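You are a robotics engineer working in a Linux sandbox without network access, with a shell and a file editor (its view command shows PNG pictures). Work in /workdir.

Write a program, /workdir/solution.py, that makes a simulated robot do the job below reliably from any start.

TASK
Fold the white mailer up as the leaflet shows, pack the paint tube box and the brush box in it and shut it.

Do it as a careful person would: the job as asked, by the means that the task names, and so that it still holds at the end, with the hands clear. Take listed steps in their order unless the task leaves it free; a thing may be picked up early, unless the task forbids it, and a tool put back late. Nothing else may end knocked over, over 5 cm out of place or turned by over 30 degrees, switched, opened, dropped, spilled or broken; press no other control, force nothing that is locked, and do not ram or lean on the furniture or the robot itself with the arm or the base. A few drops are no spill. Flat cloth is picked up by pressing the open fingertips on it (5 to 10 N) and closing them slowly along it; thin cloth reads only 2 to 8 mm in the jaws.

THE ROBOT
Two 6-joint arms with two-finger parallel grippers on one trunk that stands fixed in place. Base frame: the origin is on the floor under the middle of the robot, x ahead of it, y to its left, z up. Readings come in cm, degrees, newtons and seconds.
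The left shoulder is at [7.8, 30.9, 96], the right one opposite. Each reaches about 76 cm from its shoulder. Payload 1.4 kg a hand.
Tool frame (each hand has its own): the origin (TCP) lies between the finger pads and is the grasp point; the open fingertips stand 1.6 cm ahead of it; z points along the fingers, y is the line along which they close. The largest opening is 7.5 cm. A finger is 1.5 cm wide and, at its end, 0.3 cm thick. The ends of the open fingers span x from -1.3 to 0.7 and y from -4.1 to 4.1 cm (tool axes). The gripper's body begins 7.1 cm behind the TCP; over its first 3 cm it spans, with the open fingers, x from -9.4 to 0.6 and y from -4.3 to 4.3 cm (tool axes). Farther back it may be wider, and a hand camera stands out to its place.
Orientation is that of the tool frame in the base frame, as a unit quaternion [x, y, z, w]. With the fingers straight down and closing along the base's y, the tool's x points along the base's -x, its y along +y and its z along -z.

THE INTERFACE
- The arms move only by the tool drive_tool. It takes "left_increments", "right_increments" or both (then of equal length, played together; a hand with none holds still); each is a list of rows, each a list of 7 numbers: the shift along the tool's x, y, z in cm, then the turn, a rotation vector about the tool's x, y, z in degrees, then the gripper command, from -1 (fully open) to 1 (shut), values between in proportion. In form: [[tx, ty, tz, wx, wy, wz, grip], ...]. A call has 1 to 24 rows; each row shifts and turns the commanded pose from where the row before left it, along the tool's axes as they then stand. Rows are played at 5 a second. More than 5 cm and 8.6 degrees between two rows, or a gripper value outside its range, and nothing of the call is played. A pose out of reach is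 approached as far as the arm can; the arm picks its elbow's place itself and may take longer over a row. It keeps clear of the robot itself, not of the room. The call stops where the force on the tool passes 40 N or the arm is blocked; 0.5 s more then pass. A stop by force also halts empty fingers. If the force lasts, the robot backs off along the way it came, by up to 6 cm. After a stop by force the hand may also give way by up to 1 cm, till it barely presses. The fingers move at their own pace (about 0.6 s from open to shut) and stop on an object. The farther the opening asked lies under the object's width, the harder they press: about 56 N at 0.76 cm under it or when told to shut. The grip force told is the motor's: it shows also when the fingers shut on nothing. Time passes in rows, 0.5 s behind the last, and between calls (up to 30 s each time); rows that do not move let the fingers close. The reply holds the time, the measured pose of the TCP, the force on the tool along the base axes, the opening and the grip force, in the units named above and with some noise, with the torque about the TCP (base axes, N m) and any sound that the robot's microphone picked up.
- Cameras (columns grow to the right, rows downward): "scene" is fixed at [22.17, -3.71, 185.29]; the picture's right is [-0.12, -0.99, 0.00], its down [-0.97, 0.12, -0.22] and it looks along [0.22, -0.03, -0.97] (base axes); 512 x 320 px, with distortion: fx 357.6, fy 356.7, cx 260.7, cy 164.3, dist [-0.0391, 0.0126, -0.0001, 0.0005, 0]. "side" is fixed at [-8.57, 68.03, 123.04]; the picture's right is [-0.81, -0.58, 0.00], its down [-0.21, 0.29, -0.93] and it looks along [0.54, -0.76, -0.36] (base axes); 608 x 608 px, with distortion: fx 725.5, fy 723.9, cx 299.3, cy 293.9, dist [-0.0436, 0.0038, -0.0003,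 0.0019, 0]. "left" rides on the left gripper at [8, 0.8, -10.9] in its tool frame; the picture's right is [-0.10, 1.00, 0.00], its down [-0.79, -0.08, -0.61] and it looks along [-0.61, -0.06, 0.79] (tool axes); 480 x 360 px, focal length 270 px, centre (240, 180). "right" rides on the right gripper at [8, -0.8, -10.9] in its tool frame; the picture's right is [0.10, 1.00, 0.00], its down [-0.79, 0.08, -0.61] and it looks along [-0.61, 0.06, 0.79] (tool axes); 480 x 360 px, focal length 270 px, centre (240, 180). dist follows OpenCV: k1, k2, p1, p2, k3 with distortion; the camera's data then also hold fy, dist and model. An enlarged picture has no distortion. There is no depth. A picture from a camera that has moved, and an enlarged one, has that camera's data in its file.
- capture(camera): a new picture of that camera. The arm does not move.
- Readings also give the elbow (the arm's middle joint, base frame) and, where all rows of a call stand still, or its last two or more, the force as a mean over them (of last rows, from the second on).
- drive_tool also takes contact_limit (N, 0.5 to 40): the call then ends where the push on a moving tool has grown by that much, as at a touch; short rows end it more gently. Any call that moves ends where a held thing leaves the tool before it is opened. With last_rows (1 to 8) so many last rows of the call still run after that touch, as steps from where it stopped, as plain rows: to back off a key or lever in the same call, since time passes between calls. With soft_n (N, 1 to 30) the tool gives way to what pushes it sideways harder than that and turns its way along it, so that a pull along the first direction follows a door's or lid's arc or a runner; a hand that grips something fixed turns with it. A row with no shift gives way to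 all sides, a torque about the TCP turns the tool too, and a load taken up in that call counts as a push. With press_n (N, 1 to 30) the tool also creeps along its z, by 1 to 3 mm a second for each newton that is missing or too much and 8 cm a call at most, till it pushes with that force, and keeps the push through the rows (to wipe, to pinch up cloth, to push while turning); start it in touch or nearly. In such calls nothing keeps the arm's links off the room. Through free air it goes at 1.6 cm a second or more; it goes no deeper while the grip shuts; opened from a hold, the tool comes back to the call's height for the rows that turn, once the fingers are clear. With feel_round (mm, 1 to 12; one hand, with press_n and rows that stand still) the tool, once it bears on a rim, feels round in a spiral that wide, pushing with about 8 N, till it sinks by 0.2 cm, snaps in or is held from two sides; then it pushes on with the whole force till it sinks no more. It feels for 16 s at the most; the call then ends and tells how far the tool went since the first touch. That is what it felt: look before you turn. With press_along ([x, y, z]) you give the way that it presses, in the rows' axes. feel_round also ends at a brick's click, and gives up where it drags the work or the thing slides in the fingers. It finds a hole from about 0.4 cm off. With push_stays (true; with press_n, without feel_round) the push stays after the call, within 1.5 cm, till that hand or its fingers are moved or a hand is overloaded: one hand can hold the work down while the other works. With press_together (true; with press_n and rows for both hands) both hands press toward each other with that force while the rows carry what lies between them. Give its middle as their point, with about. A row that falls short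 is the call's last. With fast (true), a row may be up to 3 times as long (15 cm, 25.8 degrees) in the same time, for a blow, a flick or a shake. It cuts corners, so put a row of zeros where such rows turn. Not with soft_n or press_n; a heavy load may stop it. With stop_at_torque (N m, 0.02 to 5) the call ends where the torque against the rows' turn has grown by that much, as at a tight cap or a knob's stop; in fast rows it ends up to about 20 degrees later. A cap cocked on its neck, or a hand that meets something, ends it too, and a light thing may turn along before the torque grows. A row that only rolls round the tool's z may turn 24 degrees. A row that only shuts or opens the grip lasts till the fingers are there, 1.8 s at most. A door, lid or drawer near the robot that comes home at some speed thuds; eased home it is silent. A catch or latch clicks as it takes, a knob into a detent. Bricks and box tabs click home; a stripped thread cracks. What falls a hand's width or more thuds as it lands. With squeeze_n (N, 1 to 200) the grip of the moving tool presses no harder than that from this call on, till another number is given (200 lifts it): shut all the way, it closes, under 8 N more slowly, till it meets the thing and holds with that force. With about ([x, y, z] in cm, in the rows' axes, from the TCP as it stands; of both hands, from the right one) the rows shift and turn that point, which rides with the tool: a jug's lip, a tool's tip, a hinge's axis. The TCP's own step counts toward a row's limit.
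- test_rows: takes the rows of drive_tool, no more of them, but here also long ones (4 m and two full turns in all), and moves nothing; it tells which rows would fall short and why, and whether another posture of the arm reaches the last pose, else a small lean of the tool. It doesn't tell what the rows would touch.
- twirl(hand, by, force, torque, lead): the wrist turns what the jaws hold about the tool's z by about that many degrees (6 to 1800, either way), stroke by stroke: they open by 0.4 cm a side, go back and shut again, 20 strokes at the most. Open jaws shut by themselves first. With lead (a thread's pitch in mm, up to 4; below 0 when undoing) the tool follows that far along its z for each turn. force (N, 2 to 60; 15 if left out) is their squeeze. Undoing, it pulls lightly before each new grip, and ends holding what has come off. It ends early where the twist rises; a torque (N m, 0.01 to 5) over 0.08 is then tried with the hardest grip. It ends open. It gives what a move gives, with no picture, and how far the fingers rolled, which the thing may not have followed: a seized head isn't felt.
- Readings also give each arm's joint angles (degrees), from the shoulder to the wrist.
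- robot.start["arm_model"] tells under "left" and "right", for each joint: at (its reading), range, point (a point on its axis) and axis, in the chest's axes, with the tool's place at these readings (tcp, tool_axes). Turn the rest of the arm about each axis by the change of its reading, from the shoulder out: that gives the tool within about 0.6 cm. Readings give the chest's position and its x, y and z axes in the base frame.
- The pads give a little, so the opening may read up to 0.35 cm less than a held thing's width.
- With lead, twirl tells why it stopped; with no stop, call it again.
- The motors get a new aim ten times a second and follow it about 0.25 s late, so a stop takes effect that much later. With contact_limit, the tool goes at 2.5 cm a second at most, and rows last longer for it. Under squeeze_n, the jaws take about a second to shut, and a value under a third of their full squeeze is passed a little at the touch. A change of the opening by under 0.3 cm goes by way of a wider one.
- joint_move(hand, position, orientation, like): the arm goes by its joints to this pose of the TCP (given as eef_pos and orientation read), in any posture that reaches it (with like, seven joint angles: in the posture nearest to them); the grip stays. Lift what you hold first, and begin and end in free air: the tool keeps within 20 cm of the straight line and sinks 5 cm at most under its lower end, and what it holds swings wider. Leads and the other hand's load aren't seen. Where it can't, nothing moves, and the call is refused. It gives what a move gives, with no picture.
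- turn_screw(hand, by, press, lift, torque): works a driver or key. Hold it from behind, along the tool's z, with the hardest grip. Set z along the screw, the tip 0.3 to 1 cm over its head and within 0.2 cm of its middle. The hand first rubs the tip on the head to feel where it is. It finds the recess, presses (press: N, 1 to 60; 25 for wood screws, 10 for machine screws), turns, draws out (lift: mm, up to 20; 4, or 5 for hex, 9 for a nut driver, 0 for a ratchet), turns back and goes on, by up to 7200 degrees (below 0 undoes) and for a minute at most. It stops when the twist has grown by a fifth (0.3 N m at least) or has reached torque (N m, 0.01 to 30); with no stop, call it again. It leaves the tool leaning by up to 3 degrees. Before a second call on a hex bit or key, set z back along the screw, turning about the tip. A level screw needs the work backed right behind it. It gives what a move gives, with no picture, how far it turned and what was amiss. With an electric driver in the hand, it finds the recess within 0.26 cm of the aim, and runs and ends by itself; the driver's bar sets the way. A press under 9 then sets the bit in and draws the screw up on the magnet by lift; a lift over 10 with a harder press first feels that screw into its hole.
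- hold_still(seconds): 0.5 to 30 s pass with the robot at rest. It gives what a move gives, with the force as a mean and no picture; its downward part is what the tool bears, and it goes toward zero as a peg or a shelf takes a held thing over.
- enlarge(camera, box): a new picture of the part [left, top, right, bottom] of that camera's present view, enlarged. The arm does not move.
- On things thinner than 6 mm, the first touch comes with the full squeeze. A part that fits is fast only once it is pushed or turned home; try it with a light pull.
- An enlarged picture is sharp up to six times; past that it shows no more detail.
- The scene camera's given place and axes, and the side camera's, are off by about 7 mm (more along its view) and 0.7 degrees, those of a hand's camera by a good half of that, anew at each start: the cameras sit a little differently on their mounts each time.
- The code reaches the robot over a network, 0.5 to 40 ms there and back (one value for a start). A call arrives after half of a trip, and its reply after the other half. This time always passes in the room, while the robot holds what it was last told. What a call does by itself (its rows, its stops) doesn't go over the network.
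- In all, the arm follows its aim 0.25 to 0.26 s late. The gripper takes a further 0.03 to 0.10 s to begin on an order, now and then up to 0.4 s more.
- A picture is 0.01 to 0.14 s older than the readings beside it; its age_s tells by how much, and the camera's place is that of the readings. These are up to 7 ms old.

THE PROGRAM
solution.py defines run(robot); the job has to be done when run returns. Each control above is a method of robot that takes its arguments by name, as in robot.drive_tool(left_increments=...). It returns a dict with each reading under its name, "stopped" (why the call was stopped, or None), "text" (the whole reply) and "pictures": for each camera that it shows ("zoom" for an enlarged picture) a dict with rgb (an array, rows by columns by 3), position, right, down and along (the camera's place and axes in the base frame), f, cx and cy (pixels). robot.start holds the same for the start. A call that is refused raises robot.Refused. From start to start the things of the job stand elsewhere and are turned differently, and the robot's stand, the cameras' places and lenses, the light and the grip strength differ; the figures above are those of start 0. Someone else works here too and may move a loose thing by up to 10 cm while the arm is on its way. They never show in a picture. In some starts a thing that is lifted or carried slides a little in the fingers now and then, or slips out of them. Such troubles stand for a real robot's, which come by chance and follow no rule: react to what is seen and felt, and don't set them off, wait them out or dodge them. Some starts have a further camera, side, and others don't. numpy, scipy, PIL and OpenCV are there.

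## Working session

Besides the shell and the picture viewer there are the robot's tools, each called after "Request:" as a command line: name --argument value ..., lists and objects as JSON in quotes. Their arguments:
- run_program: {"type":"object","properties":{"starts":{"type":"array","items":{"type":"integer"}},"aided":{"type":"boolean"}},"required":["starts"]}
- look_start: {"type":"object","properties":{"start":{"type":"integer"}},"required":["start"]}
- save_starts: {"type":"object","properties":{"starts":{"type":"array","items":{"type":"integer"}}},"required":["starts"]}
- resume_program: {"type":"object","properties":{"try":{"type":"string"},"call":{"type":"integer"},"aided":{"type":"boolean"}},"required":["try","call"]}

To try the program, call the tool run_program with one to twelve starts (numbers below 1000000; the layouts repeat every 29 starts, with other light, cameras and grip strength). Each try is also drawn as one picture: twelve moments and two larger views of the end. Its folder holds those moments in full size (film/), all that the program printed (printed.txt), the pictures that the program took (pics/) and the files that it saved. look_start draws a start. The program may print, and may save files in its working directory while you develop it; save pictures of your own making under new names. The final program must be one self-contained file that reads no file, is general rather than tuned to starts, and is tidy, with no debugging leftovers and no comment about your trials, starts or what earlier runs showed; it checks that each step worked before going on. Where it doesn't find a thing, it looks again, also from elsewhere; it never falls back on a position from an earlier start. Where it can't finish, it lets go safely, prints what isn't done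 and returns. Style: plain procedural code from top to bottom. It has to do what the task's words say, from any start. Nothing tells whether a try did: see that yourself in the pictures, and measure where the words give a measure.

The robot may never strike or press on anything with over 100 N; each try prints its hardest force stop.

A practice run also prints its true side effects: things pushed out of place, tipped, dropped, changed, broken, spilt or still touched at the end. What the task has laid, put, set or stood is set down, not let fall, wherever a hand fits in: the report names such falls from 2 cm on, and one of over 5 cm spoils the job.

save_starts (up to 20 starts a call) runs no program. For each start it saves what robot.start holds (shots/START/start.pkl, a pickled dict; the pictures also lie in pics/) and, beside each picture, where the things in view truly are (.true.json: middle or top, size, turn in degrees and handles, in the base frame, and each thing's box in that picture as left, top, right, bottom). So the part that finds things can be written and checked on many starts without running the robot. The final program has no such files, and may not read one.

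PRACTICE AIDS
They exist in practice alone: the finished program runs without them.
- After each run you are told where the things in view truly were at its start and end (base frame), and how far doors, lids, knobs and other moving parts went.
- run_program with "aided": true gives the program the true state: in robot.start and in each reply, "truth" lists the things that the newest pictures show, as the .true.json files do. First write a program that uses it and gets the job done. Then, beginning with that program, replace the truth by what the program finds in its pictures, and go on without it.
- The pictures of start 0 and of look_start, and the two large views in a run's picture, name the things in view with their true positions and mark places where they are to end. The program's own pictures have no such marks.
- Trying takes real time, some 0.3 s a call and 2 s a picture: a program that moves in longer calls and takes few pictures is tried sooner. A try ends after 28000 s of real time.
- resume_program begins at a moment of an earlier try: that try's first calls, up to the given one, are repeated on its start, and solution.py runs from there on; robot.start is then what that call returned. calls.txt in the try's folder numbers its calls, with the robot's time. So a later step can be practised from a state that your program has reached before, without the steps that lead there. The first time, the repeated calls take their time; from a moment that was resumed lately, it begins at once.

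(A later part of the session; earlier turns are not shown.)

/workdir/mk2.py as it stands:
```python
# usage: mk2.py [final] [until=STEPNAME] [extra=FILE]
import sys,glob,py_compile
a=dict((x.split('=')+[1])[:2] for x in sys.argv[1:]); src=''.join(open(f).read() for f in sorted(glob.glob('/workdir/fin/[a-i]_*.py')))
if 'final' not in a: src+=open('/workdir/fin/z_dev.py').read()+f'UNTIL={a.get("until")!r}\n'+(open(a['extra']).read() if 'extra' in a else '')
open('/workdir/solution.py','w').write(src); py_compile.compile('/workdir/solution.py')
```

```bash
cd /workdir && cp -r fin bak/fin082 && python3 mk2.py final && wc -l solution.py && grep -n -i -E "truth|dev|debug|pickle|open\(|trial|start [0-9]|run [0-9]|TODO|XXX" solution.py | head -30; awk 'length>120' solution.py | wc -l; python3 -m pyflakes solution.py 2>&1 | head
```

```text
1953 solution.py
0
python3.13: No module named pyflakes
```

Request:
run_program --starts '[20,21,22,23,24,25,26,27,28,205,210,218]' --aided false

```text
start 20: the program ran to its end; ended at 545 s after 344 calls; force stops 0; side effects: none; picture: runs/083_start20/film.png
truly, at the start (base frame, cm): white mailer middle [42.9, -8.3, 74.1], turned -109.0 degrees; paint tube box middle [62.8, -25.2, 76.0], turned -157.0 degrees; white mailer inside top [43.3, -8.4, 74.3], turned -109.0 degrees; brush box middle [59.4, 10.7, 75.5], turned -68.0 degrees; white mailer right wall top middle [38.5, -21.1, 74.1], turned to -0.0 degrees (shut 90.0, open 0.0); white mailer right inner wall middle [37.6, -23.7, 74.1], turned to 0.0 degrees (shut 90.0, open 0.0); white mailer right front ear middle [33.4, -15.4, 74.1], turned to -0.0 degrees (shut 90.0, open 0.0); white mailer right outer wall middle [39.4, -18.5, 74.1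], turned to -0.0 degrees (shut 90.0, open 0.0); white mailer right back ear middle [46.1, -19.8, 74.1], turned to 0.0 degrees (shut 90.0, open 0.0); white mailer front wall middle [36.5, -6.0, 74.1], turned to 0.0 degrees (shut 90.0, open 0.0); white mailer back wall middle [49.4, -10.5, 74.1], turned to -0.0 degrees (shut 90.0, open 0.0); white mailer right lid wing middle [52.9, -21.1, 74.1], turned to 0.0 degrees (shut 90.0, open 0.0); white mailer lid middle [55.8, -12.7, 74.1], turned to -0.0 degrees (shut 90.0, open 0.0); white mailer left front ear middle [39.8, 3.2, 74.1], turned to -0.0 degrees (shut 90.0, open 0.0); white mailer left outer wall middle [46.5, 2.0, 74.1], turned to -0.0 degrees (shut 90.0, open 0.0); white mailer left back ear middle [52.5, -1.1, 74.1], turned to 0.0 degrees (shut 90.0, open 0.0)
truly, at the end (base frame, cm): white mailer middle [39.5, 6.3, 74.1], turned -99.0 degrees; paint tube box middle [37.9, 6.3, 76.3], turned -100.0 degrees; white mailer inside top [39.9, 6.2, 74.3], turned -99.0 degrees; brush box middle [41.6, 6.3, 75.8], turned -100.0 degrees; white mailer right wall top middle [38.2, -1.6, 79.1], turned to 79.2 degrees (shut 90.0, open 0.0); white mailer left wall top middle [40.8, 14.2, 79.1], turned to 87.9 degrees (shut 90.0, open 0.0); white mailer right outer wall middle [38.1, -1.9, 76.6], turned to 89.5 degrees (shut 90.0, open 0.0); white mailer right lid wing middle [38.5, -0.7, 77.2], turned to 93.3 degrees (shut 90.0, open 0.0); white mailer right inner wall middle [38.2, -1.2, 76.8], turned to 99.8 degrees (shut 90.0, open 0.0); white mailer right front ear middle [35.6, -1.2, 76.5], turned to 89.3 degrees (shut 90.0, open 0.0); white mailer left outer wall middle [40.8, 14.6, 76.6], turned to 89.4 degrees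 (shut 90.0, open 0.0); white mailer left lid wing middle [40.7, 13.3, 77.2], turned to 94.0 degrees (shut 90.0, open 0.0); white mailer right back ear middle [40.7, -2.0, 76.4], turned to 89.3 degrees (shut 90.0, open 0.0); white mailer left inner wall middle [40.7, 13.9, 76.7], turned to 91.2 degrees (shut 90.0, open 0.0); white mailer left front ear middle [38.2, 14.6, 76.5], turned to 89.3 degrees (shut 90.0, open 0.0); white mailer left back ear middle [43.2, 13.8, 76.4], turned to 89.3 degrees (shut 90.0, open 0.0)
truly, parts that move: white mailer right wall top turns from 90 (shut) to 0 (open) degrees: -0 at the start, -0 to 94.7 on the way, 79.2 at the end; white mailer right inner wall turns from 90 (shut) to 0 (open) degrees: 0 at the start, 0 to 111.3 on the way, 99.8 at the end; white mailer right front ear turns from 90 (shut) to 0 (open) degrees: -0 at the start, -1 to 172 on the way, 89.3 at the end; white mailer right outer wall turns from 90 (shut) to 0 (open) degrees: -0 at the start, -2.4 to 90.3 on the way, 89.5 at the end; white mailer right back ear turns from 90 (shut) to 0 (open) degrees: 0 at the start, -11.5 to 172 on the way, 89.3 at the end; white mailer front wall turns from 90 (shut) to 0 (open) degrees: 0 at the start, 0 to 141.4 on the way, 89.1 at the end; white mailer back wall turns from 90 (shut) to 0 (open) degrees: -0 at the start, -0.1 to 141.7 on the way, 91 at the end; white mailer right lid wing turns from 90 (shut) to 0 (open) degrees: 0 at the start, 0 to 172 on the way, 93.3 at the end
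The mailer is folded, packed and shut.

start 21: the program ran to its end; ended at 508 s after 326 calls; force stops 0; side effects: none; picture: runs/083_start21/film.png
truly, at the start (base frame, cm): white mailer middle [40.8, 7.6, 74.1], turned -97.0 degrees; paint tube box middle [44.9, -14.9, 76.0], turned -148.0 degrees; white mailer inside top [41.2, 7.5, 74.3], turned -97.0 degrees; brush box middle [55.0, 26.1, 75.5], turned -13.0 degrees; white mailer left front ear middle [35.3, 18.2, 74.1], turned to -0.0 degrees (shut 90.0, open 0.0); white mailer left inner wall middle [42.7, 23.8, 74.1], turned to -0.0 degrees (shut 90.0, open 0.0); white mailer left wall top middle [42.4, 21.1, 74.1], turned to -0.0 degrees (shut 90.0, open 0.0); white mailer left outer wall middle [42.1, 18.3, 74.1], turned to -0.0 degrees (shut 90.0, open 0.0); white mailer left back ear middle [48.6, 16.6, 74.1], turned to 0.0 degrees (shut 90.0, open 0.0); white mailer front wall middle [34.1, 8.4, 74.1], turned to 0.0 degrees (shut 90.0, open 0.0); white mailer back wall middle [47.7, 6.8, 74.1], turned to -0.0 degrees (shut 90.0, open 0.0); white mailer left lid wing middle [55.4, 14.9, 74.1], turned to 0.0 degrees (shut 90.0, open 0.0); white mailer right front ear middle [33.0, -1.4, 74.1], turned to -0.0 degrees (shut 90.0, open 0.0); white mailer lid middle [54.3, 6.0, 74.1], turned to -0.0 degrees (shut 90.0, open 0.0); white mailer right outer wall middle [39.6, -3.1, 74.1], turned to -0.0 degrees (shut 90.0, open 0.0); white mailer right back ear middle [46.3, -3.0, 74.1], turned to 0.0 degrees (shut 90.0, open 0.0)
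truly, at the end (base frame, cm): white mailer middle [38.8, 5.9, 74.1], turned -100.0 degrees; paint tube box middle [37.5, 6.0, 76.3], turned -100.0 degrees; white mailer inside top [39.2, 5.8, 74.3], turned -100.0 degrees; brush box middle [40.9, 5.5, 75.8], turned -100.0 degrees; white mailer right wall top middle [37.5, -2.0, 79.1], turned to 82.6 degrees (shut 90.0, open 0.0); white mailer left wall top middle [40.2, 13.8, 79.1], turned to 79.7 degrees (shut 90.0, open 0.0); white mailer right outer wall middle [37.4, -2.3, 76.6], turned to 89.4 degrees (shut 90.0, open 0.0); white mailer right lid wing middle [37.8, -1.1, 77.1], turned to 93.5 degrees (shut 90.0, open 0.0); white mailer right inner wall middle [37.6, -1.6, 76.8], turned to 96.5 degrees (shut 90.0, open 0.0); white mailer right front ear middle [35.0, -1.6, 76.5], turned to 89.3 degrees (shut 90.0, open 0.0); white mailer left outer wall middle [40.2, 14.1, 76.6], turned to 89.5 degrees (shut 90.0, open 0.0); white mailer left lid wing middle [40.2, 12.9, 77.1], turned to 93.0 degrees (shut 90.0, open 0.0); white mailer left inner wall middle [40.1, 13.4, 76.8], turned to 99.3 degrees (shut 90.0, open 0.0); white mailer left front ear middle [37.6, 14.2, 76.5], turned to 89.4 degrees (shut 90.0, open 0.0); white mailer right back ear middle [40.0, -2.4, 76.4], turned to 89.3 degrees (shut 90.0, open 0.0); white mailer left back ear middle [42.6, 13.4, 76.4], turned to 89.3 degrees (shut 90.0, open 0.0)
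truly, parts that move: white mailer left front ear turns from 90 (shut) to 0 (open) degrees: -0 at the start, -2.8 to 172 on the way, 89.4 at the end; white mailer left inner wall turns from 90 (shut) to 0 (open) degrees: -0 at the start, -0 to 109 on the way, 99.3 at the end; white mailer left wall top turns from 90 (shut) to 0 (open) degrees: -0 at the start, -0 to 96.7 on the way, 79.7 at the end; white mailer left outer wall turns from 90 (shut) to 0 (open) degrees: -0 at the start, -1.2 to 90.7 on the way, 89.5 at the end; white mailer left back ear turns from 90 (shut) to 0 (open) degrees: 0 at the start, -10.3 to 172 on the way, 89.3 at the end; white mailer front wall turns from 90 (shut) to 0 (open) degrees: 0 at the start, 0 to 143.8 on the way, 89.3 at the end; white mailer back wall turns from 90 (shut) to 0 (open) degrees: -0 at the start, -0 to 141.2 on the way, 90.9 at the end; white mailer left lid wing turns from 90 (shut) to 0 (open) degrees: 0 at the start, 0 to 172 on the way, 93 at the end
The mailer is folded, packed and shut.

start 22: the program ran to its end; ended at 540 s after 343 calls; force stops 1, the hardest at 40 N; side effects: none; picture: runs/083_start22/film.png
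truly, at the start (base frame, cm): white mailer middle [42.8, -10.0, 74.1], turned -60.0 degrees; paint tube box middle [54.4, -26.7, 76.0], turned -149.0 degrees; white mailer inside top [43.1, -9.8, 74.3], turned -60.0 degrees; brush box middle [54.2, 16.3, 75.5], turned -10.0 degrees; measuring jug middle [67.0, 60.0, 98.2], turned 100.0 degrees; sponge middle [55.0, 76.0, 92.6]; top sink unit drawer middle [59.7, 73.1, 78.7], slid to 0.0 (shut 0.0, open 47.5); white mailer right front ear middle [42.0, -21.9, 74.1], turned to -0.0 degrees (shut 90.0, open 0.0); white mailer right inner wall middle [51.0, -24.0, 74.1], turned to 0.0 degrees (shut 90.0, open 0.0)
truly, at the end (base frame, cm): white mailer middle [39.4, 6.2, 74.1], turned -96.0 degrees; paint tube box middle [38.1, 6.5, 76.3], turned -95.0 degrees; white mailer inside top [39.8, 6.1, 74.3], turned -96.0 degrees; brush box middle [41.5, 5.7, 75.8], turned -97.0 degrees; white mailer right wall top middle [38.6, -1.8, 79.1], turned to 81.4 degrees (shut 90.0, open 0.0); white mailer left wall top middle [40.2, 14.2, 79.1], turned to 84.9 degrees (shut 90.0, open 0.0); white mailer right outer wall middle [38.5, -2.1, 76.6], turned to 89.5 degrees (shut 90.0, open 0.0); white mailer left outer wall middle [40.3, 14.5, 76.6], turned to 89.4 degrees (shut 90.0, open 0.0); white mailer right inner wall middle [38.6, -1.4, 76.8], turned to 97.6 degrees (shut 90.0, open 0.0); white mailer right lid wing middle [38.8, -0.9, 77.1], turned to 93.7 degrees (shut 90.0, open 0.0); white mailer left lid wing middle [40.3, 13.3, 77.1], turned to 92.1 degrees (shut 90.0, open 0.0); white mailer right front ear middle [36.0, -1.5, 76.4], turned to 89.3 degrees (shut 90.0, open 0.0); white mailer left inner wall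 middle [40.2, 13.8, 76.7], turned to 94.2 degrees (shut 90.0, open 0.0); white mailer left back ear middle [42.7, 13.9, 76.4], turned to 89.3 degrees (shut 90.0, open 0.0); white mailer left front ear middle [37.7, 14.4, 76.4], turned to 89.3 degrees (shut 90.0, open 0.0); white mailer right back ear middle [41.1, -2.0, 76.4], turned to 89.3 degrees (shut 90.0, open 0.0)
truly, parts that move: top sink unit drawer slides from 0 (shut) to 475 (open) mm: 0 at the start, 0 to 0 on the way, 0 at the end; white mailer right front ear turns from 90 (shut) to 0 (open) degrees: -0 at the start, -23.4 to 172 on the way, 89.3 at the end; white mailer right inner wall turns from 90 (shut) to 0 (open) degrees: 0 at the start, 0 to 112.4 on the way, 97.6 at the end; white mailer front wall turns from 90 (shut) to 0 (open) degrees: 0 at the start, 0 to 146.7 on the way, 89.9 at the end; white mailer left front ear turns from 90 (shut) to 0 (open) degrees: -0 at the start, -9.7 to 172 on the way, 89.3 at the end; white mailer left inner wall turns from 90 (shut) to 0 (open) degrees: 0 at the start, 0 to 111 on the way, 94.2 at the end; white mailer right outer wall turns from 90 (shut) to 0 (open) degrees: -0 at the start, -0 to 90.5 on the way, 89.5 at the end; white mailer right wall top turns from 90 (shut) to 0 (open) degrees: -0 at the start, -0 to 96.8 on the way, 81.4 at the end
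The mailer is folded, packed and shut.

start 23: the program ran to its end; ended at 517 s after 332 calls; force stops 0; side effects: none; picture: runs/083_start23/film.png
truly, at the start (base frame, cm): white mailer middle [47.6, 5.1, 74.1], turned -85.0 degrees; paint tube box middle [55.9, -21.7, 76.0], turned -166.0 degrees; white mailer inside top [48.0, 5.1, 74.3], turned -85.0 degrees; brush box middle [57.3, 26.8, 75.5], turned -22.0 degrees; white mailer left inner wall middle [46.2, 21.3, 74.1], turned to -0.0 degrees (shut 90.0, open 0.0); white mailer left wall top middle [46.5, 18.6, 74.1], turned to -0.0 degrees (shut 90.0, open 0.0); sponge middle [60.0, 86.0, 92.6]; measuring jug middle [72.0, 70.0, 98.2], turned 100.0 degrees
truly, at the end (base frame, cm): white mailer middle [39.9, 5.8, 74.1], turned -100.0 degrees; paint tube box middle [38.5, 5.9, 76.3], turned -100.0 degrees; white mailer inside top [40.3, 5.8, 74.3], turned -100.0 degrees; brush box middle [42.0, 5.6, 75.8], turned -100.0 degrees; white mailer left wall top middle [41.2, 13.8, 79.1], turned to 81.5 degrees (shut 90.0, open 0.0); white mailer right wall top middle [38.5, -2.1, 79.1], turned to 84.1 degrees (shut 90.0, open 0.0); white mailer left outer wall middle [41.3, 14.1, 76.6], turned to 89.5 degrees (shut 90.0, open 0.0); white mailer right outer wall middle [38.5, -2.4, 76.6], turned to 89.4 degrees (shut 90.0, open 0.0); white mailer left lid wing middle [41.2, 12.8, 77.1], turned to 94.0 degrees (shut 90.0, open 0.0); white mailer right lid wing middle [38.9, -1.2, 77.1], turned to 93.0 degrees (shut 90.0, open 0.0); white mailer left inner wall middle [41.1, 13.4, 76.8], turned to 97.6 degrees (shut 90.0, open 0.0); white mailer right inner wall middle [38.6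, -1.7, 76.7], turned to 95.0 degrees (shut 90.0, open 0.0); white mailer right front ear middle [36.0, -1.6, 76.4], turned to 89.3 degrees (shut 90.0, open 0.0); white mailer left front ear middle [38.7, 14.2, 76.4], turned to 89.3 degrees (shut 90.0, open 0.0); white mailer left back ear middle [43.7, 13.3, 76.4], turned to 89.3 degrees (shut 90.0, open 0.0); white mailer right back ear middle [41.0, -2.5, 76.4], turned to 89.3 degrees (shut 90.0, open 0.0)
truly, parts that move: white mailer left inner wall turns from 90 (shut) to 0 (open) degrees: -0 at the start, -0 to 109.8 on the way, 97.6 at the end; white mailer left wall top turns from 90 (shut) to 0 (open) degrees: -0 at the start, -0 to 98 on the way, 81.5 at the end; white mailer left front ear turns from 90 (shut) to 0 (open) degrees: -0 at the start, -0.9 to 172 on the way, 89.3 at the end; white mailer left outer wall turns from 90 (shut) to 0 (open) degrees: -0 at the start, -1.9 to 90.5 on the way, 89.5 at the end; white mailer right front ear turns from 90 (shut) to 0 (open) degrees: -0 at the start, -14.4 to 172.1 on the way, 89.3 at the end; white mailer front wall turns from 90 (shut) to 0 (open) degrees: 0 at the start, 0 to 143.4 on the way, 90.2 at the end; white mailer right inner wall turns from 90 (shut) to 0 (open) degrees: 0 at the start, 0 to 112.5 on the way, 95 at the end; white mailer right wall top turns from 90 (shut) to 0 (open) degrees: -0 at the start, -0 to 97.2 on the way, 84.1 at the end
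The mailer is folded, packed and shut.

start 24: the program ran to its end; ended at 506 s after 324 calls; force stops 0; side effects: none; picture: runs/083_start24/film.png
truly, at the start (base frame, cm): white mailer middle [41.6, 9.6, 74.1], turned -99.0 degrees; paint tube box middle [52.0, -16.4, 76.0], turned 179.0 degrees; white mailer inside top [42.0, 9.5, 74.3], turned -99.0 degrees; brush box middle [56.6, 29.7, 75.5], turned -31.0 degrees; white mailer left inner wall middle [44.3, 25.7, 74.1], turned to -0.0 degrees (shut 90.0, open 0.0); white mailer left front ear middle [36.6, 20.4, 74.1], turned to -0.0 degrees (shut 90.0, open 0.0); white mailer left wall top middle [43.8, 23.0, 74.1], turned to -0.0 degrees (shut 90.0, open 0.0); white mailer left outer wall middle [43.4, 20.3, 74.1], turned to -0.0 degrees (shut 90.0, open 0.0)
truly, at the end (base frame, cm): white mailer middle [40.0, 6.2, 74.1], turned -94.0 degrees; paint tube box middle [38.7, 5.7, 76.3], turned -94.0 degrees; white mailer inside top [40.4, 6.1, 74.3], turned -94.0 degrees; brush box middle [41.9, 6.0, 75.8], turned -95.0 degrees; white mailer right wall top middle [39.5, -1.8, 79.1], turned to 83.3 degrees (shut 90.0, open 0.0); white mailer left wall top middle [40.6, 14.2, 79.1], turned to 81.7 degrees (shut 90.0, open 0.0); white mailer right outer wall middle [39.5, -2.2, 76.6], turned to 89.4 degrees (shut 90.0, open 0.0); white mailer right lid wing middle [39.7, -0.9, 77.1], turned to 93.4 degrees (shut 90.0, open 0.0); white mailer right front ear middle [36.9, -1.7, 76.5], turned to 89.3 degrees (shut 90.0, open 0.0); white mailer right inner wall middle [39.5, -1.5, 76.8], turned to 95.8 degrees (shut 90.0, open 0.0); white mailer left outer wall middle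 [40.6, 14.5, 76.6], turned to 89.5 degrees (shut 90.0, open 0.0); white mailer left lid wing middle [40.6, 13.3, 77.1], turned to 92.9 degrees (shut 90.0, open 0.0); white mailer left inner wall middle [40.5, 13.8, 76.8], turned to 97.3 degrees (shut 90.0, open 0.0); white mailer left back ear middle [43.0, 14.0, 76.4], turned to 89.3 degrees (shut 90.0, open 0.0); white mailer left front ear middle [38.0, 14.3, 76.5], turned to 89.3 degrees (shut 90.0, open 0.0); white mailer right back ear middle [42.0, -2.0, 76.4], turned to 89.3 degrees (shut 90.0, open 0.0)
truly, parts that move: white mailer left inner wall turns from 90 (shut) to 0 (open) degrees: -0 at the start, -0 to 109.1 on the way, 97.3 at the end; white mailer left front ear turns from 90 (shut) to 0 (open) degrees: -0 at the start, -1 to 172 on the way, 89.3 at the end; white mailer left wall top turns from 90 (shut) to 0 (open) degrees: -0 at the start, -0 to 89.2 on the way, 81.7 at the end; white mailer left outer wall turns from 90 (shut) to 0 (open) degrees: -0 at the start, -1.8 to 91.2 on the way, 89.5 at the end; white mailer front wall turns from 90 (shut) to 0 (open) degrees: 0 at the start, 0 to 141.1 on the way, 89 at the end; white mailer right inner wall turns from 90 (shut) to 0 (open) degrees: 0 at the start, 0 to 112.8 on the way, 95.8 at the end; white mailer right front ear turns from 90 (shut) to 0 (open) degrees: -0 at the start, -9.5 to 172 on the way, 89.3 at the end; white mailer right wall top turns from 90 (shut) to 0 (open) degrees: -0 at the start, -0 to 91.4 on the way, 83.3 at the end
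The mailer is folded, packed and shut.

start 25: the program ran to its end; ended at 514 s after 325 calls; force stops 0; side effects: none; picture: runs/083_start25/film.png
truly, at the start (base frame, cm): white mailer middle [30.6, 3.3, 74.1], turned -100.0 degrees; paint tube box middle [47.1, -15.8, 76.0], turned -161.0 degrees; white mailer inside top [31.0, 3.2, 74.3], turned -100.0 degrees; brush box middle [49.8, 24.6, 75.5], turned -47.0 degrees; white mailer left inner wall middle [33.5, 19.3, 74.1], turned to -0.0 degrees (shut 90.0, open 0.0); white mailer left wall top middle [33.0, 16.7, 74.1], turned to -0.0 degrees (shut 90.0, open 0.0); white mailer left front ear middle [25.8, 14.2, 74.1], turned to -0.0 degrees (shut 90.0, open 0.0); white mailer right inner wall middle [27.8, -12.7, 74.1], turned to 0.0 degrees (shut 90.0, open 0.0); white mailer left outer wall middle [32.5, 13.9, 74.1], turned to -0.0 degrees (shut 90.0, open 0.0); measuring jug middle [62.0, 70.0, 98.2], turned 100.0 degrees; white mailer right wall top middle [28.3, -10.1, 74.1], turned to -0.0 degrees (shut 90.0, open 0.0)
truly, at the end (base frame, cm): white mailer middle [39.5, 7.0, 74.1], turned -98.0 degrees; paint tube box middle [38.0, 7.0, 76.3], turned -99.0 degrees; white mailer inside top [39.9, 6.9, 74.3], turned -98.0 degrees; brush box middle [41.4, 6.6, 75.8], turned -98.0 degrees; white mailer right wall top middle [38.4, -1.0, 79.1], turned to 82.0 degrees (shut 90.0, open 0.0); white mailer left wall top middle [40.6, 14.9, 79.1], turned to 87.9 degrees (shut 90.0, open 0.0); white mailer right outer wall middle [38.3, -1.3, 76.6], turned to 89.5 degrees (shut 90.0, open 0.0); white mailer right lid wing middle [38.7, -0.1, 77.1], turned to 93.7 degrees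 (shut 90.0, open 0.0); white mailer right front ear middle [35.8, -0.6, 76.5], turned to 89.3 degrees (shut 90.0, open 0.0); white mailer right inner wall middle [38.4, -0.6, 76.8], turned to 97.1 degrees (shut 90.0, open 0.0); white mailer left outer wall middle [40.7, 15.2, 76.6], turned to 89.4 degrees (shut 90.0, open 0.0); white mailer left lid wing middle [40.6, 14.0, 77.1], turned to 93.6 degrees (shut 90.0, open 0.0); white mailer left inner wall middle [40.6, 14.5, 76.7], turned to 91.2 degrees (shut 90.0, open 0.0); white mailer left back ear middle [43.1, 14.6, 76.4], turned to 89.3 degrees (shut 90.0, open 0.0); white mailer left front ear middle [38.1, 15.3, 76.5], turned to 89.4 degrees (shut 90.0, open 0.0); white mailer lid middle [39.6, 7.0, 78.8], turned to 91.9 degrees (shut 90.0, open 0.0)
truly, parts that move: white mailer left inner wall turns from 90 (shut) to 0 (open) degrees: -0 at the start, -0 to 111.5 on the way, 91.2 at the end; white mailer left wall top turns from 90 (shut) to 0 (open) degrees: -0 at the start, -0 to 95.8 on the way, 87.9 at the end; white mailer left front ear turns from 90 (shut) to 0 (open) degrees: -0 at the start, -0.9 to 172 on the way, 89.4 at the end; white mailer right inner wall turns from 90 (shut) to 0 (open) degrees: 0 at the start, 0 to 113.4 on the way, 97.1 at the end; white mailer left outer wall turns from 90 (shut) to 0 (open) degrees: -0 at the start, -1 to 90.7 on the way, 89.4 at the end; white mailer right wall top turns from 90 (shut) to 0 (open) degrees: -0 at the start, -0 to 94.9 on the way, 82 at the end; white mailer left back ear turns from 90 (shut) to 0 (open) degrees: 0 at the start, -10 to 172 on the way, 89.3 at the end; white mailer right outer wall turns from 90 (shut) to 0 (open) degrees: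 -0 at the start, -0 to 90.7 on the way, 89.5 at the end
The mailer is folded, packed and shut.

start 26: the program ran to its end; ended at 513 s after 331 calls; force stops 0; side effects: none; picture: runs/083_start26/film.png
truly, at the start (base frame, cm): white mailer middle [46.3, -8.9, 74.1], turned -73.0 degrees; paint tube box middle [56.0, -27.5, 76.0], turned -164.0 degrees; white mailer inside top [46.7, -8.8, 74.3], turned -73.0 degrees; brush box middle [54.8, 16.9, 75.5], turned -66.0 degrees; white mailer right front ear middle [42.8, -20.3, 74.1], turned to -0.0 degrees (shut 90.0, open 0.0); white mailer left inner wall middle [41.4, 6.7, 74.1], turned to -0.0 degrees (shut 90.0, open 0.0)
truly, at the end (base frame, cm): white mailer middle [38.8, 6.5, 74.1], turned -99.0 degrees; paint tube box middle [37.6, 6.2, 76.3], turned -98.0 degrees; white mailer inside top [39.2, 6.4, 74.3], turned -99.0 degrees; brush box middle [40.8, 6.0, 75.8], turned -99.0 degrees; white mailer right wall top middle [37.6, -1.5, 79.1], turned to 82.9 degrees (shut 90.0, open 0.0); white mailer left wall top middle [40.1, 14.4, 79.1], turned to 82.4 degrees (shut 90.0, open 0.0); white mailer right outer wall middle [37.5, -1.8, 76.6], turned to 89.5 degrees (shut 90.0, open 0.0); white mailer right lid wing middle [37.8, -0.6, 77.1], turned to 93.2 degrees (shut 90.0, open 0.0); white mailer right inner wall middle [37.6, -1.1, 76.8], turned to 96.2 degrees (shut 90.0, open 0.0); white mailer right front ear middle [35.0, -1.0, 76.5], turned to 89.3 degrees (shut 90.0, open 0.0); white mailer left outer wall middle [40.2, 14.7, 76.6], turned to 89.5 degrees (shut 90.0, open 0.0); white mailer left lid wing middle [40.1, 13.5, 77.1], turned to 92.8 degrees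 (shut 90.0, open 0.0); white mailer left inner wall middle [40.1, 14.0, 76.8], turned to 96.7 degrees (shut 90.0, open 0.0); white mailer right back ear middle [40.0, -1.9, 76.4], turned to 89.3 degrees (shut 90.0, open 0.0); white mailer left back ear middle [42.6, 14.0, 76.4], turned to 89.3 degrees (shut 90.0, open 0.0); white mailer left front ear middle [37.6, 14.8, 76.5], turned to 89.3 degrees (shut 90.0, open 0.0)
truly, parts that move: white mailer right front ear turns from 90 (shut) to 0 (open) degrees: -0 at the start, -20.8 to 172 on the way, 89.3 at the end; white mailer left inner wall turns from 90 (shut) to 0 (open) degrees: -0 at the start, -0 to 109.7 on the way, 96.7 at the end; white mailer front wall turns from 90 (shut) to 0 (open) degrees: 0 at the start, 0 to 145.7 on the way, 89.5 at the end; white mailer right outer wall turns from 90 (shut) to 0 (open) degrees: -0 at the start, -0 to 90.5 on the way, 89.5 at the end; white mailer right wall top turns from 90 (shut) to 0 (open) degrees: -0 at the start, -0 to 95.9 on the way, 82.9 at the end; white mailer left front ear turns from 90 (shut) to 0 (open) degrees: -0 at the start, -8 to 172 on the way, 89.3 at the end; white mailer left wall top turns from 90 (shut) to 0 (open) degrees: -0 at the start, -0 to 95.7 on the way, 82.4 at the end; white mailer right inner wall turns from 90 (shut) to 0 (open) degrees: 0 at the start, 0 to 112.7 on the way, 96.2 at the end
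The mailer is folded, packed and shut.

start 27: the program ran to its end; ended at 560 s after 364 calls; force stops 0; side effects: none; picture: runs/083_start27/film.png
truly, at the start (base frame, cm): white mailer middle [43.2, 4.7, 74.1], turned -83.0 degrees; paint tube box middle [51.2, -22.9, 76.0], turned -126.0 degrees; white mailer inside top [43.6, 4.8, 74.3], turned -83.0 degrees; brush box middle [62.3, 24.0, 75.5], turned -21.0 degrees; white mailer left inner wall middle [41.1, 20.9, 74.1], turned to -0.0 degrees (shut 90.0, open 0.0); white mailer left wall top middle [41.4, 18.2, 74.1], turned to -0.0 degrees (shut 90.0, open 0.0); white mailer left front ear middle [35.3, 13.6, 74.1], turned to -0.0 degrees (shut 90.0, open 0.0)
truly, at the end (base frame, cm): white mailer middle [39.6, 5.6, 74.1], turned -100.0 degrees; paint tube box middle [38.3, 5.1, 76.3], turned -100.0 degrees; white mailer inside top [40.0, 5.5, 74.3], turned -100.0 degrees; brush box middle [41.6, 5.3, 74.9], turned -101.0 degrees; white mailer right wall top middle [38.2, -2.4, 79.1], turned to 85.1 degrees (shut 90.0, open 0.0); white mailer left wall top middle [41.0, 13.5, 79.1], turned to 87.1 degrees (shut 90.0, open 0.0); white mailer right outer wall middle [38.1, -2.7, 76.6], turned to 89.4 degrees (shut 90.0, open 0.0); white mailer right lid wing middle [38.4, -1.5, 77.2], turned to 92.4 degrees (shut 90.0, open 0.0); white mailer right inner wall middle [38.2, -2.0, 76.7], turned to 94.0 degrees (shut 90.0, open 0.0); white mailer right front ear middle [35.6, -1.9, 76.5], turned to 89.3 degrees (shut 90.0, open 0.0); white mailer left outer wall middle [41.0, 13.8, 76.6], turned to 89.4 degrees (shut 90.0, open 0.0); white mailer right back ear middle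 [40.6, -2.8, 76.4], turned to 89.3 degrees (shut 90.0, open 0.0); white mailer left lid wing middle [40.9, 12.5, 77.2], turned to 93.0 degrees (shut 90.0, open 0.0); white mailer left inner wall middle [40.9, 13.1, 76.7], turned to 92.0 degrees (shut 90.0, open 0.0); white mailer left front ear middle [38.4, 13.9, 76.5], turned to 89.4 degrees (shut 90.0, open 0.0); white mailer left back ear middle [43.4, 13.0, 76.4], turned to 89.3 degrees (shut 90.0, open 0.0)
truly, parts that move: white mailer left inner wall turns from 90 (shut) to 0 (open) degrees: -0 at the start, -0 to 110.1 on the way, 92 at the end; white mailer left wall top turns from 90 (shut) to 0 (open) degrees: -0 at the start, -0.9 to 93.3 on the way, 87.1 at the end; white mailer left front ear turns from 90 (shut) to 0 (open) degrees: -0 at the start, -15.9 to 172 on the way, 89.4 at the end; white mailer left outer wall turns from 90 (shut) to 0 (open) degrees: -0 at the start, -3.8 to 90.7 on the way, 89.4 at the end; white mailer right front ear turns from 90 (shut) to 0 (open) degrees: -0 at the start, -15.9 to 172.1 on the way, 89.3 at the end; white mailer front wall turns from 90 (shut) to 0 (open) degrees: 0 at the start, 0 to 143.8 on the way, 89.3 at the end; white mailer right inner wall turns from 90 (shut) to 0 (open) degrees: 0 at the start, 0 to 113.4 on the way, 94 at the end; white mailer left back ear turns from 90 (shut) to 0 (open) degrees: 0 at the start, -11.8 to 172 on the way, 89.3 at the end
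The mailer is folded, packed and shut.

start 28: the program ran to its end; ended at 543 s after 348 calls; force stops 0; side effects: none; picture: runs/083_start28/film.png
truly, at the start (base frame, cm): white mailer middle [32.3, 3.0, 74.1], turned -106.0 degrees; paint tube box middle [46.0, -20.4, 76.0], turned -175.0 degrees; white mailer inside top [32.7, 2.9, 74.3], turned -106.0 degrees; brush box middle [43.5, 27.4, 75.5], turned -25.0 degrees; white mailer left inner wall middle [36.8, 18.7, 74.1], turned to -0.0 degrees (shut 90.0, open 0.0); white mailer left wall top middle [36.0, 16.1, 74.1], turned to -0.0 degrees (shut 90.0, open 0.0); white mailer left outer wall middle [35.3, 13.4, 74.1], turned to -0.0 degrees (shut 90.0, open 0.0); white mailer left front ear middle [28.6, 14.3, 74.1], turned to -0.0 degrees (shut 90.0, open 0.0); white mailer left back ear middle [41.5, 10.7, 74.1], turned to 0.0 degrees (shut 90.0, open 0.0); white mailer front wall middle [25.8, 4.9, 74.1], turned to 0.0 degrees (shut 90.0, open 0.0); white mailer left lid wing middle [47.8, 7.9, 74.1], turned to 0.0 degrees (shut 90.0, open 0.0); white mailer back wall middle [39.0, 1.2, 74.1], turned to -0.0 degrees (shut 90.0, open 0.0); white mailer lid middle [45.4, -0.6, 74.1], turned to -0.0 degrees (shut 90.0, open 0.0); white mailer right front ear middle [23.2, -4.6, 74.1], turned to -0.0 degrees (shut 90.0, open 0.0); white mailer right outer wall middle [29.4, -7.4, 74.1], turned to -0.0 degrees (shut 90.0, open 0.0); white mailer tuck flap middle [51.5, -2.4, 74.1], turned to -0.0 degrees (shut 90.0, open 0.0)
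truly, at the end (base frame, cm): white mailer middle [39.8, 6.4, 74.1], turned -101.0 degrees; paint tube box middle [38.4, 6.5, 76.3], turned -102.0 degrees; white mailer inside top [40.2, 6.4, 74.3], turned -101.0 degrees; brush box middle [41.6, 5.9, 75.8], turned -102.0 degrees; white mailer right wall top middle [38.2, -1.4, 79.1], turned to 82.6 degrees (shut 90.0, open 0.0); white mailer left wall top middle [41.4, 14.3, 79.1], turned to 84.2 degrees (shut 90.0, open 0.0); white mailer right outer wall middle [38.2, -1.7, 76.6], turned to 89.5 degrees (shut 90.0, open 0.0); white mailer right lid wing middle [38.6, -0.5, 77.1], turned to 94.5 degrees (shut 90.0, open 0.0); white mailer right inner wall middle [38.3, -1.0, 76.8], turned to 96.5 degrees (shut 90.0, open 0.0); white mailer left outer wall middle [41.5, 14.6, 76.6], turned to 89.4 degrees (shut 90.0, open 0.0); white mailer right front ear middle [35.7, -0.9, 76.5], turned to 89.3 degrees (shut 90.0, open 0.0); white mailer left lid wing middle [41.4, 13.4, 77.1], turned to 92.6 degrees (shut 90.0, open 0.0); white mailer left inner wall middle [41.3, 13.9, 76.7], turned to 94.9 degrees (shut 90.0, open 0.0); white mailer left front ear middle [38.9, 14.8, 76.5], turned to 89.3 degrees (shut 90.0, open 0.0); white mailer right back ear middle [40.7, -1.9, 76.4], turned to 89.3 degrees (shut 90.0, open 0.0); white mailer left back ear middle [43.9, 13.8, 76.4], turned to 89.3 degrees (shut 90.0, open 0.0)
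truly, parts that move: white mailer left inner wall turns from 90 (shut) to 0 (open) degrees: -0 at the start, -0 to 111.8 on the way, 94.9 at the end; white mailer left wall top turns from 90 (shut) to 0 (open) degrees: -0 at the start, -0 to 96.8 on the way, 84.2 at the end; white mailer left outer wall turns from 90 (shut) to 0 (open) degrees: -0 at the start, -1.9 to 90.5 on the way, 89.4 at the end; white mailer left front ear turns from 90 (shut) to 0 (open) degrees: -0 at the start, -1.2 to 172 on the way, 89.3 at the end; white mailer left back ear turns from 90 (shut) to 0 (open) degrees: 0 at the start, -12.1 to 172.1 on the way, 89.3 at the end; white mailer front wall turns from 90 (shut) to 0 (open) degrees: 0 at the start, 0 to 142.4 on the way, 89.2 at the end; white mailer left lid wing turns from 90 (shut) to 0 (open) degrees: 0 at the start, 0 to 172 on the way, 92.6 at the end; white mailer back wall turns from 90 (shut) to 0 (open) degrees: -0 at the start, -0 to 142 on the way, 91.3 at the end
The mailer is folded, packed and shut.

start 205: the program ran to its end; ended at 552 s after 347 calls; force stops 0; side effects: none; picture: runs/083_start205/film.png
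truly, at the start (base frame, cm): white mailer middle [48.6, 7.9, 74.1], turned -111.0 degrees; paint tube box middle [59.6, -8.8, 76.0], turned -159.0 degrees; white mailer inside top [48.9, 7.8, 74.3], turned -111.0 degrees; brush box middle [48.8, 35.7, 75.5], turned -42.0 degrees; white mailer right inner wall middle [42.8, -7.3, 74.1], turned to -0.0 degrees (shut 90.0, open 0.0); white mailer right wall top middle [43.8, -4.8, 74.1], turned to -0.0 degrees (shut 90.0, open 0.0)
truly, at the end (base frame, cm): white mailer middle [39.8, 5.9, 74.1], turned -102.0 degrees; paint tube box middle [38.5, 6.0, 76.3], turned -102.0 degrees; white mailer inside top [40.2, 5.9, 74.3], turned -102.0 degrees; brush box middle [41.6, 5.7, 75.8], turned -102.0 degrees; white mailer right wall top middle [38.0, -1.9, 79.1], turned to 78.5 degrees (shut 90.0, open 0.0); white mailer left wall top middle [41.5, 13.8, 79.1], turned to 84.8 degrees (shut 90.0, open 0.0); white mailer right outer wall middle [38.0, -2.2, 76.6], turned to 89.5 degrees (shut 90.0, open 0.0); white mailer right inner wall middle [38.1, -1.5, 76.8], turned to 100.4 degrees (shut 90.0, open 0.0); white mailer right lid wing middle [38.4, -1.0, 77.1], turned to 93.7 degrees (shut 90.0, open 0.0); white mailer left outer wall middle [41.6, 14.1, 76.6], turned to 89.4 degrees (shut 90.0, open 0.0); white mailer right back ear middle [40.5, -2.4, 76.4], turned to 89.3 degrees (shut 90.0, open 0.0); white mailer left lid wing middle [41.4, 12.9, 77.1], turned to 93.0 degrees (shut 90.0, open 0.0); white mailer left inner wall middle [41.4, 13.4, 76.7], turned to 94.3 degrees (shut 90.0, open 0.0); white mailer left front ear middle [39.0, 14.3, 76.5], turned to 89.5 degrees (shut 90.0, open 0.0); white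 mailer left back ear middle [43.9, 13.2, 76.4], turned to 89.3 degrees (shut 90.0, open 0.0); white mailer lid middle [39.8, 5.9, 78.8], turned to 91.7 degrees (shut 90.0, open 0.0)
truly, parts that move: white mailer right inner wall turns from 90 (shut) to 0 (open) degrees: -0 at the start, -0 to 110.8 on the way, 100.4 at the end; white mailer right wall top turns from 90 (shut) to 0 (open) degrees: -0 at the start, -0.6 to 90.3 on the way, 78.5 at the end; white mailer left front ear turns from 90 (shut) to 0 (open) degrees: -0 at the start, -4.2 to 172 on the way, 89.5 at the end; white mailer front wall turns from 90 (shut) to 0 (open) degrees: 0 at the start, 0 to 137.9 on the way, 89.2 at the end; white mailer right front ear turns from 90 (shut) to 0 (open) degrees: -0 at the start, -1 to 172 on the way, 89.3 at the end; white mailer left outer wall turns from 90 (shut) to 0 (open) degrees: -0 at the start, -0.2 to 90.6 on the way, 89.4 at the end; white mailer left wall top turns from 90 (shut) to 0 (open) degrees: -0 at the start, -0 to 91.8 on the way, 84.8 at the end; white mailer right outer wall turns from 90 (shut) to 0 (open) degrees: -0 at the start, -1.9 to 90.6 on the way, 89.5 at the end
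The mailer is folded, packed and shut.

start 210: the program ran to its end; ended at 533 s after 334 calls; force stops 0; side effects: none; picture: runs/083_start210/film.png
truly, at the start (base frame, cm): white mailer middle [28.4, 5.0, 74.1], turned -108.0 degrees; paint tube box middle [43.0, -14.7, 76.0], turned -134.0 degrees; white mailer inside top [28.8, 4.9, 74.3], turned -108.0 degrees; brush box middle [42.1, 26.5, 75.5], turned -48.0 degrees; white mailer right inner wall middle [23.3, -10.5, 74.1], turned to 0.0 degrees (shut 90.0, open 0.0); white mailer left inner wall middle [33.5, 20.5, 74.1], turned to -0.0 degrees (shut 90.0, open 0.0); white mailer right wall top middle [24.1, -7.9, 74.1], turned to -0.0 degrees (shut 90.0, open 0.0); white mailer right back ear middle [31.7, -6.5, 74.1], turned to 0.0 degrees (shut 90.0, open 0.0); white mailer right lid wing middle [38.5, -7.7, 74.1], turned to 0.0 degrees (shut 90.0, open 0.0); measuring jug middle [57.0, 75.0, 98.2], turned 100.0 degrees; white mailer left wall top middle [32.7, 17.9, 74.1], turned to -0.0 degrees (shut 90.0, open 0.0); white mailer left front ear middle [25.1, 16.4, 74.1], turned to -0.0 degrees (shut 90.0, open 0.0); white mailer right outer wall middle [25.0, -5.3, 74.1], turned to -0.0 degrees (shut 90.0, open 0.0); white mailer left outer wall middle [31.8, 15.2, 74.1], turned to -0.0 degrees (shut 90.0, open 0.0)
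truly, at the end (base frame, cm): white mailer middle [39.3, 6.1, 74.1], turned -99.0 degrees; paint tube box middle [37.6, 6.2, 76.3], turned -98.0 degrees; white mailer inside top [39.7, 6.1, 74.3], turned -99.0 degrees; brush box middle [41.0, 5.7, 75.8], turned -99.0 degrees; white mailer right wall top middle [38.1, -1.8, 79.1], turned to 83.1 degrees (shut 90.0, open 0.0); white mailer left wall top middle [40.5, 14.0, 79.1], turned to 86.5 degrees (shut 90.0, open 0.0); white mailer right outer wall middle [38.0, -2.1, 76.6], turned to 89.4 degrees (shut 90.0, open 0.0); white mailer right lid wing middle [38.4, -0.9, 77.1], turned to 93.2 degrees (shut 90.0, open 0.0); white mailer right inner wall middle [38.2, -1.4, 76.8], turned to 96.0 degrees (shut 90.0, open 0.0); white mailer left outer wall middle [40.6, 14.4, 76.6], turned to 89.4 degrees (shut 90.0, open 0.0); white mailer left lid wing middle [40.5, 12.9, 77.1], turned to 99.4 degrees (shut 90.0, open 0.0); white mailer right back ear middle [40.6, -2.2, 76.4], turned to 89.3 degrees (shut 90.0, open 0.0); white mailer left inner wall middle [40.5, 13.7, 76.7], turned to 92.7 degrees (shut 90.0, open 0.0); white mailer left front ear middle [38.0, 14.4, 76.5], turned to 89.3 degrees (shut 90.0, open 0.0); white mailer left back ear middle [43.0, 13.7, 76.4], turned to 89.3 degrees (shut 90.0, open 0.0); white mailer lid middle [39.4, 6.1, 78.8], turned to 92.1 degrees (shut 90.0, open 0.0)
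truly, parts that move: white mailer right inner wall turns from 90 (shut) to 0 (open) degrees: 0 at the start, 0 to 112.9 on the way, 96 at the end; white mailer left inner wall turns from 90 (shut) to 0 (open) degrees: -0 at the start, -0 to 109.6 on the way, 92.7 at the end; white mailer right wall top turns from 90 (shut) to 0 (open) degrees: -0 at the start, -0 to 95.9 on the way, 83.1 at the end; white mailer right back ear turns from 90 (shut) to 0 (open) degrees: 0 at the start, -1.1 to 172 on the way, 89.3 at the end; white mailer right lid wing turns from 90 (shut) to 0 (open) degrees: 0 at the start, -1.1 to 172 on the way, 93.2 at the end; white mailer left wall top turns from 90 (shut) to 0 (open) degrees: -0 at the start, -0 to 97.7 on the way, 86.5 at the end; white mailer left front ear turns from 90 (shut) to 0 (open) degrees: -0 at the start, -0.9 to 172.1 on the way, 89.3 at the end; white mailer right outer wall turns from 90 (shut) to 0 (open) degrees: -0 at the start, -0 to 90.4 on the way, 89.4 at the end
The mailer is folded, packed and shut.

start 218: the program ran to its end; ended at 523 s after 330 calls; force stops 0; side effects: none; picture: runs/083_start218/film.png
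truly, at the start (base frame, cm): white mailer middle [49.0, 3.8, 74.1], turned -89.0 degrees; paint tube box middle [65.3, -13.3, 76.0], turned -121.0 degrees; white mailer inside top [49.4, 3.8, 74.3], turned -89.0 degrees; brush box middle [56.9, 25.9, 75.5], turned -45.0 degrees; white mailer right front ear middle [42.5, -6.1, 74.1], turned to -0.0 degrees (shut 90.0, open 0.0); white mailer right inner wall middle [49.2, -12.5, 74.1], turned to 0.0 degrees (shut 90.0, open 0.0); white mailer right wall top middle [49.2, -9.8, 74.1], turned to -0.0 degrees (shut 90.0, open 0.0); white mailer right outer wall middle [49.2, -7.0, 74.1], turned to -0.0 degrees (shut 90.0, open 0.0); white mailer front wall middle [42.2, 3.7, 74.1], turned to 0.0 degrees (shut 90.0, open 0.0); white mailer right back ear middle [55.8, -6.0, 74.1], turned to 0.0 degrees (shut 90.0, open 0.0); white mailer left front ear middle [42.2, 13.5, 74.1], turned to -0.0 degrees (shut 90.0, open 0.0); white mailer back wall middle [55.9, 3.9, 74.1], turned to -0.0 degrees (shut 90.0, open 0.0); white mailer left outer wall middle [48.9, 14.6, 74.1], turned to -0.0 degrees (shut 90.0, open 0.0); white mailer right lid wing middle [62.7, -5.0, 74.1], turned to 0.0 degrees (shut 90.0, open 0.0); white mailer left wall top middle [48.9, 17.4, 74.1], turned to -0.0 degrees (shut 90.0, open 0.0); white mailer lid middle [62.6, 3.9, 74.1], turned to -0.0 degrees (shut 90.0, open 0.0)
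truly, at the end (base frame, cm): white mailer middle [38.9, 6.2, 74.1], turned -100.0 degrees; paint tube box middle [37.5, 6.1, 76.3], turned -100.0 degrees; white mailer inside top [39.3, 6.1, 74.3], turned -100.0 degrees; brush box middle [41.0, 5.7, 75.8], turned -100.0 degrees; white mailer right wall top middle [37.5, -1.7, 79.1], turned to 86.2 degrees (shut 90.0, open 0.0); white mailer left wall top middle [40.2, 14.1, 79.1], turned to 80.1 degrees (shut 90.0, open 0.0); white mailer right outer wall middle [37.5, -2.0, 76.6], turned to 89.4 degrees (shut 90.0, open 0.0); white mailer right lid wing middle [37.8, -0.8, 77.1], turned to 93.1 degrees (shut 90.0, open 0.0); white mailer left outer wall middle [40.3, 14.4, 76.6], turned to 89.5 degrees (shut 90.0, open 0.0); white mailer right inner wall middle [37.6, -1.3, 76.7], turned to 92.9 degrees (shut 90.0, open 0.0); white mailer right front ear middle [35.0, -1.3, 76.5], turned to 89.3 degrees (shut 90.0, open 0.0); white mailer left lid wing middle [40.2, 13.2, 77.1], turned to 91.8 degrees (shut 90.0, open 0.0); white mailer left inner wall middle [40.2, 13.7, 76.8], turned to 98.9 degrees (shut 90.0, open 0.0); white mailer left front ear middle [37.7, 14.5, 76.5], turned to 89.4 degrees (shut 90.0, open 0.0); white mailer left back ear middle [42.7, 13.7, 76.4], turned to 89.3 degrees (shut 90.0, open 0.0); white mailer right back ear middle [40.0, -2.1, 76.4], turned to 89.3 degrees (shut 90.0, open 0.0)
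truly, parts that move: white mailer right front ear turns from 90 (shut) to 0 (open) degrees: -0 at the start, -17.3 to 172 on the way, 89.3 at the end; white mailer right inner wall turns from 90 (shut) to 0 (open) degrees: 0 at the start, 0 to 113.1 on the way, 92.9 at the end; white mailer right wall top turns from 90 (shut) to 0 (open) degrees: -0 at the start, -0 to 95.5 on the way, 86.2 at the end; white mailer right outer wall turns from 90 (shut) to 0 (open) degrees: -0 at the start, -0 to 90.3 on the way, 89.4 at the end; white mailer front wall turns from 90 (shut) to 0 (open) degrees: 0 at the start, 0 to 144.3 on the way, 89.3 at the end; white mailer right back ear turns from 90 (shut) to 0 (open) degrees: 0 at the start, -1.2 to 172 on the way, 89.3 at the end; white mailer left front ear turns from 90 (shut) to 0 (open) degrees: -0 at the start, -5.5 to 172 on the way, 89.4 at the end; white mailer back wall turns from 90 (shut) to 0 (open) degrees: -0 at the start, -0 to 141.1 on the way, 91.2 at the end
The mailer is folded, packed and shut.
```

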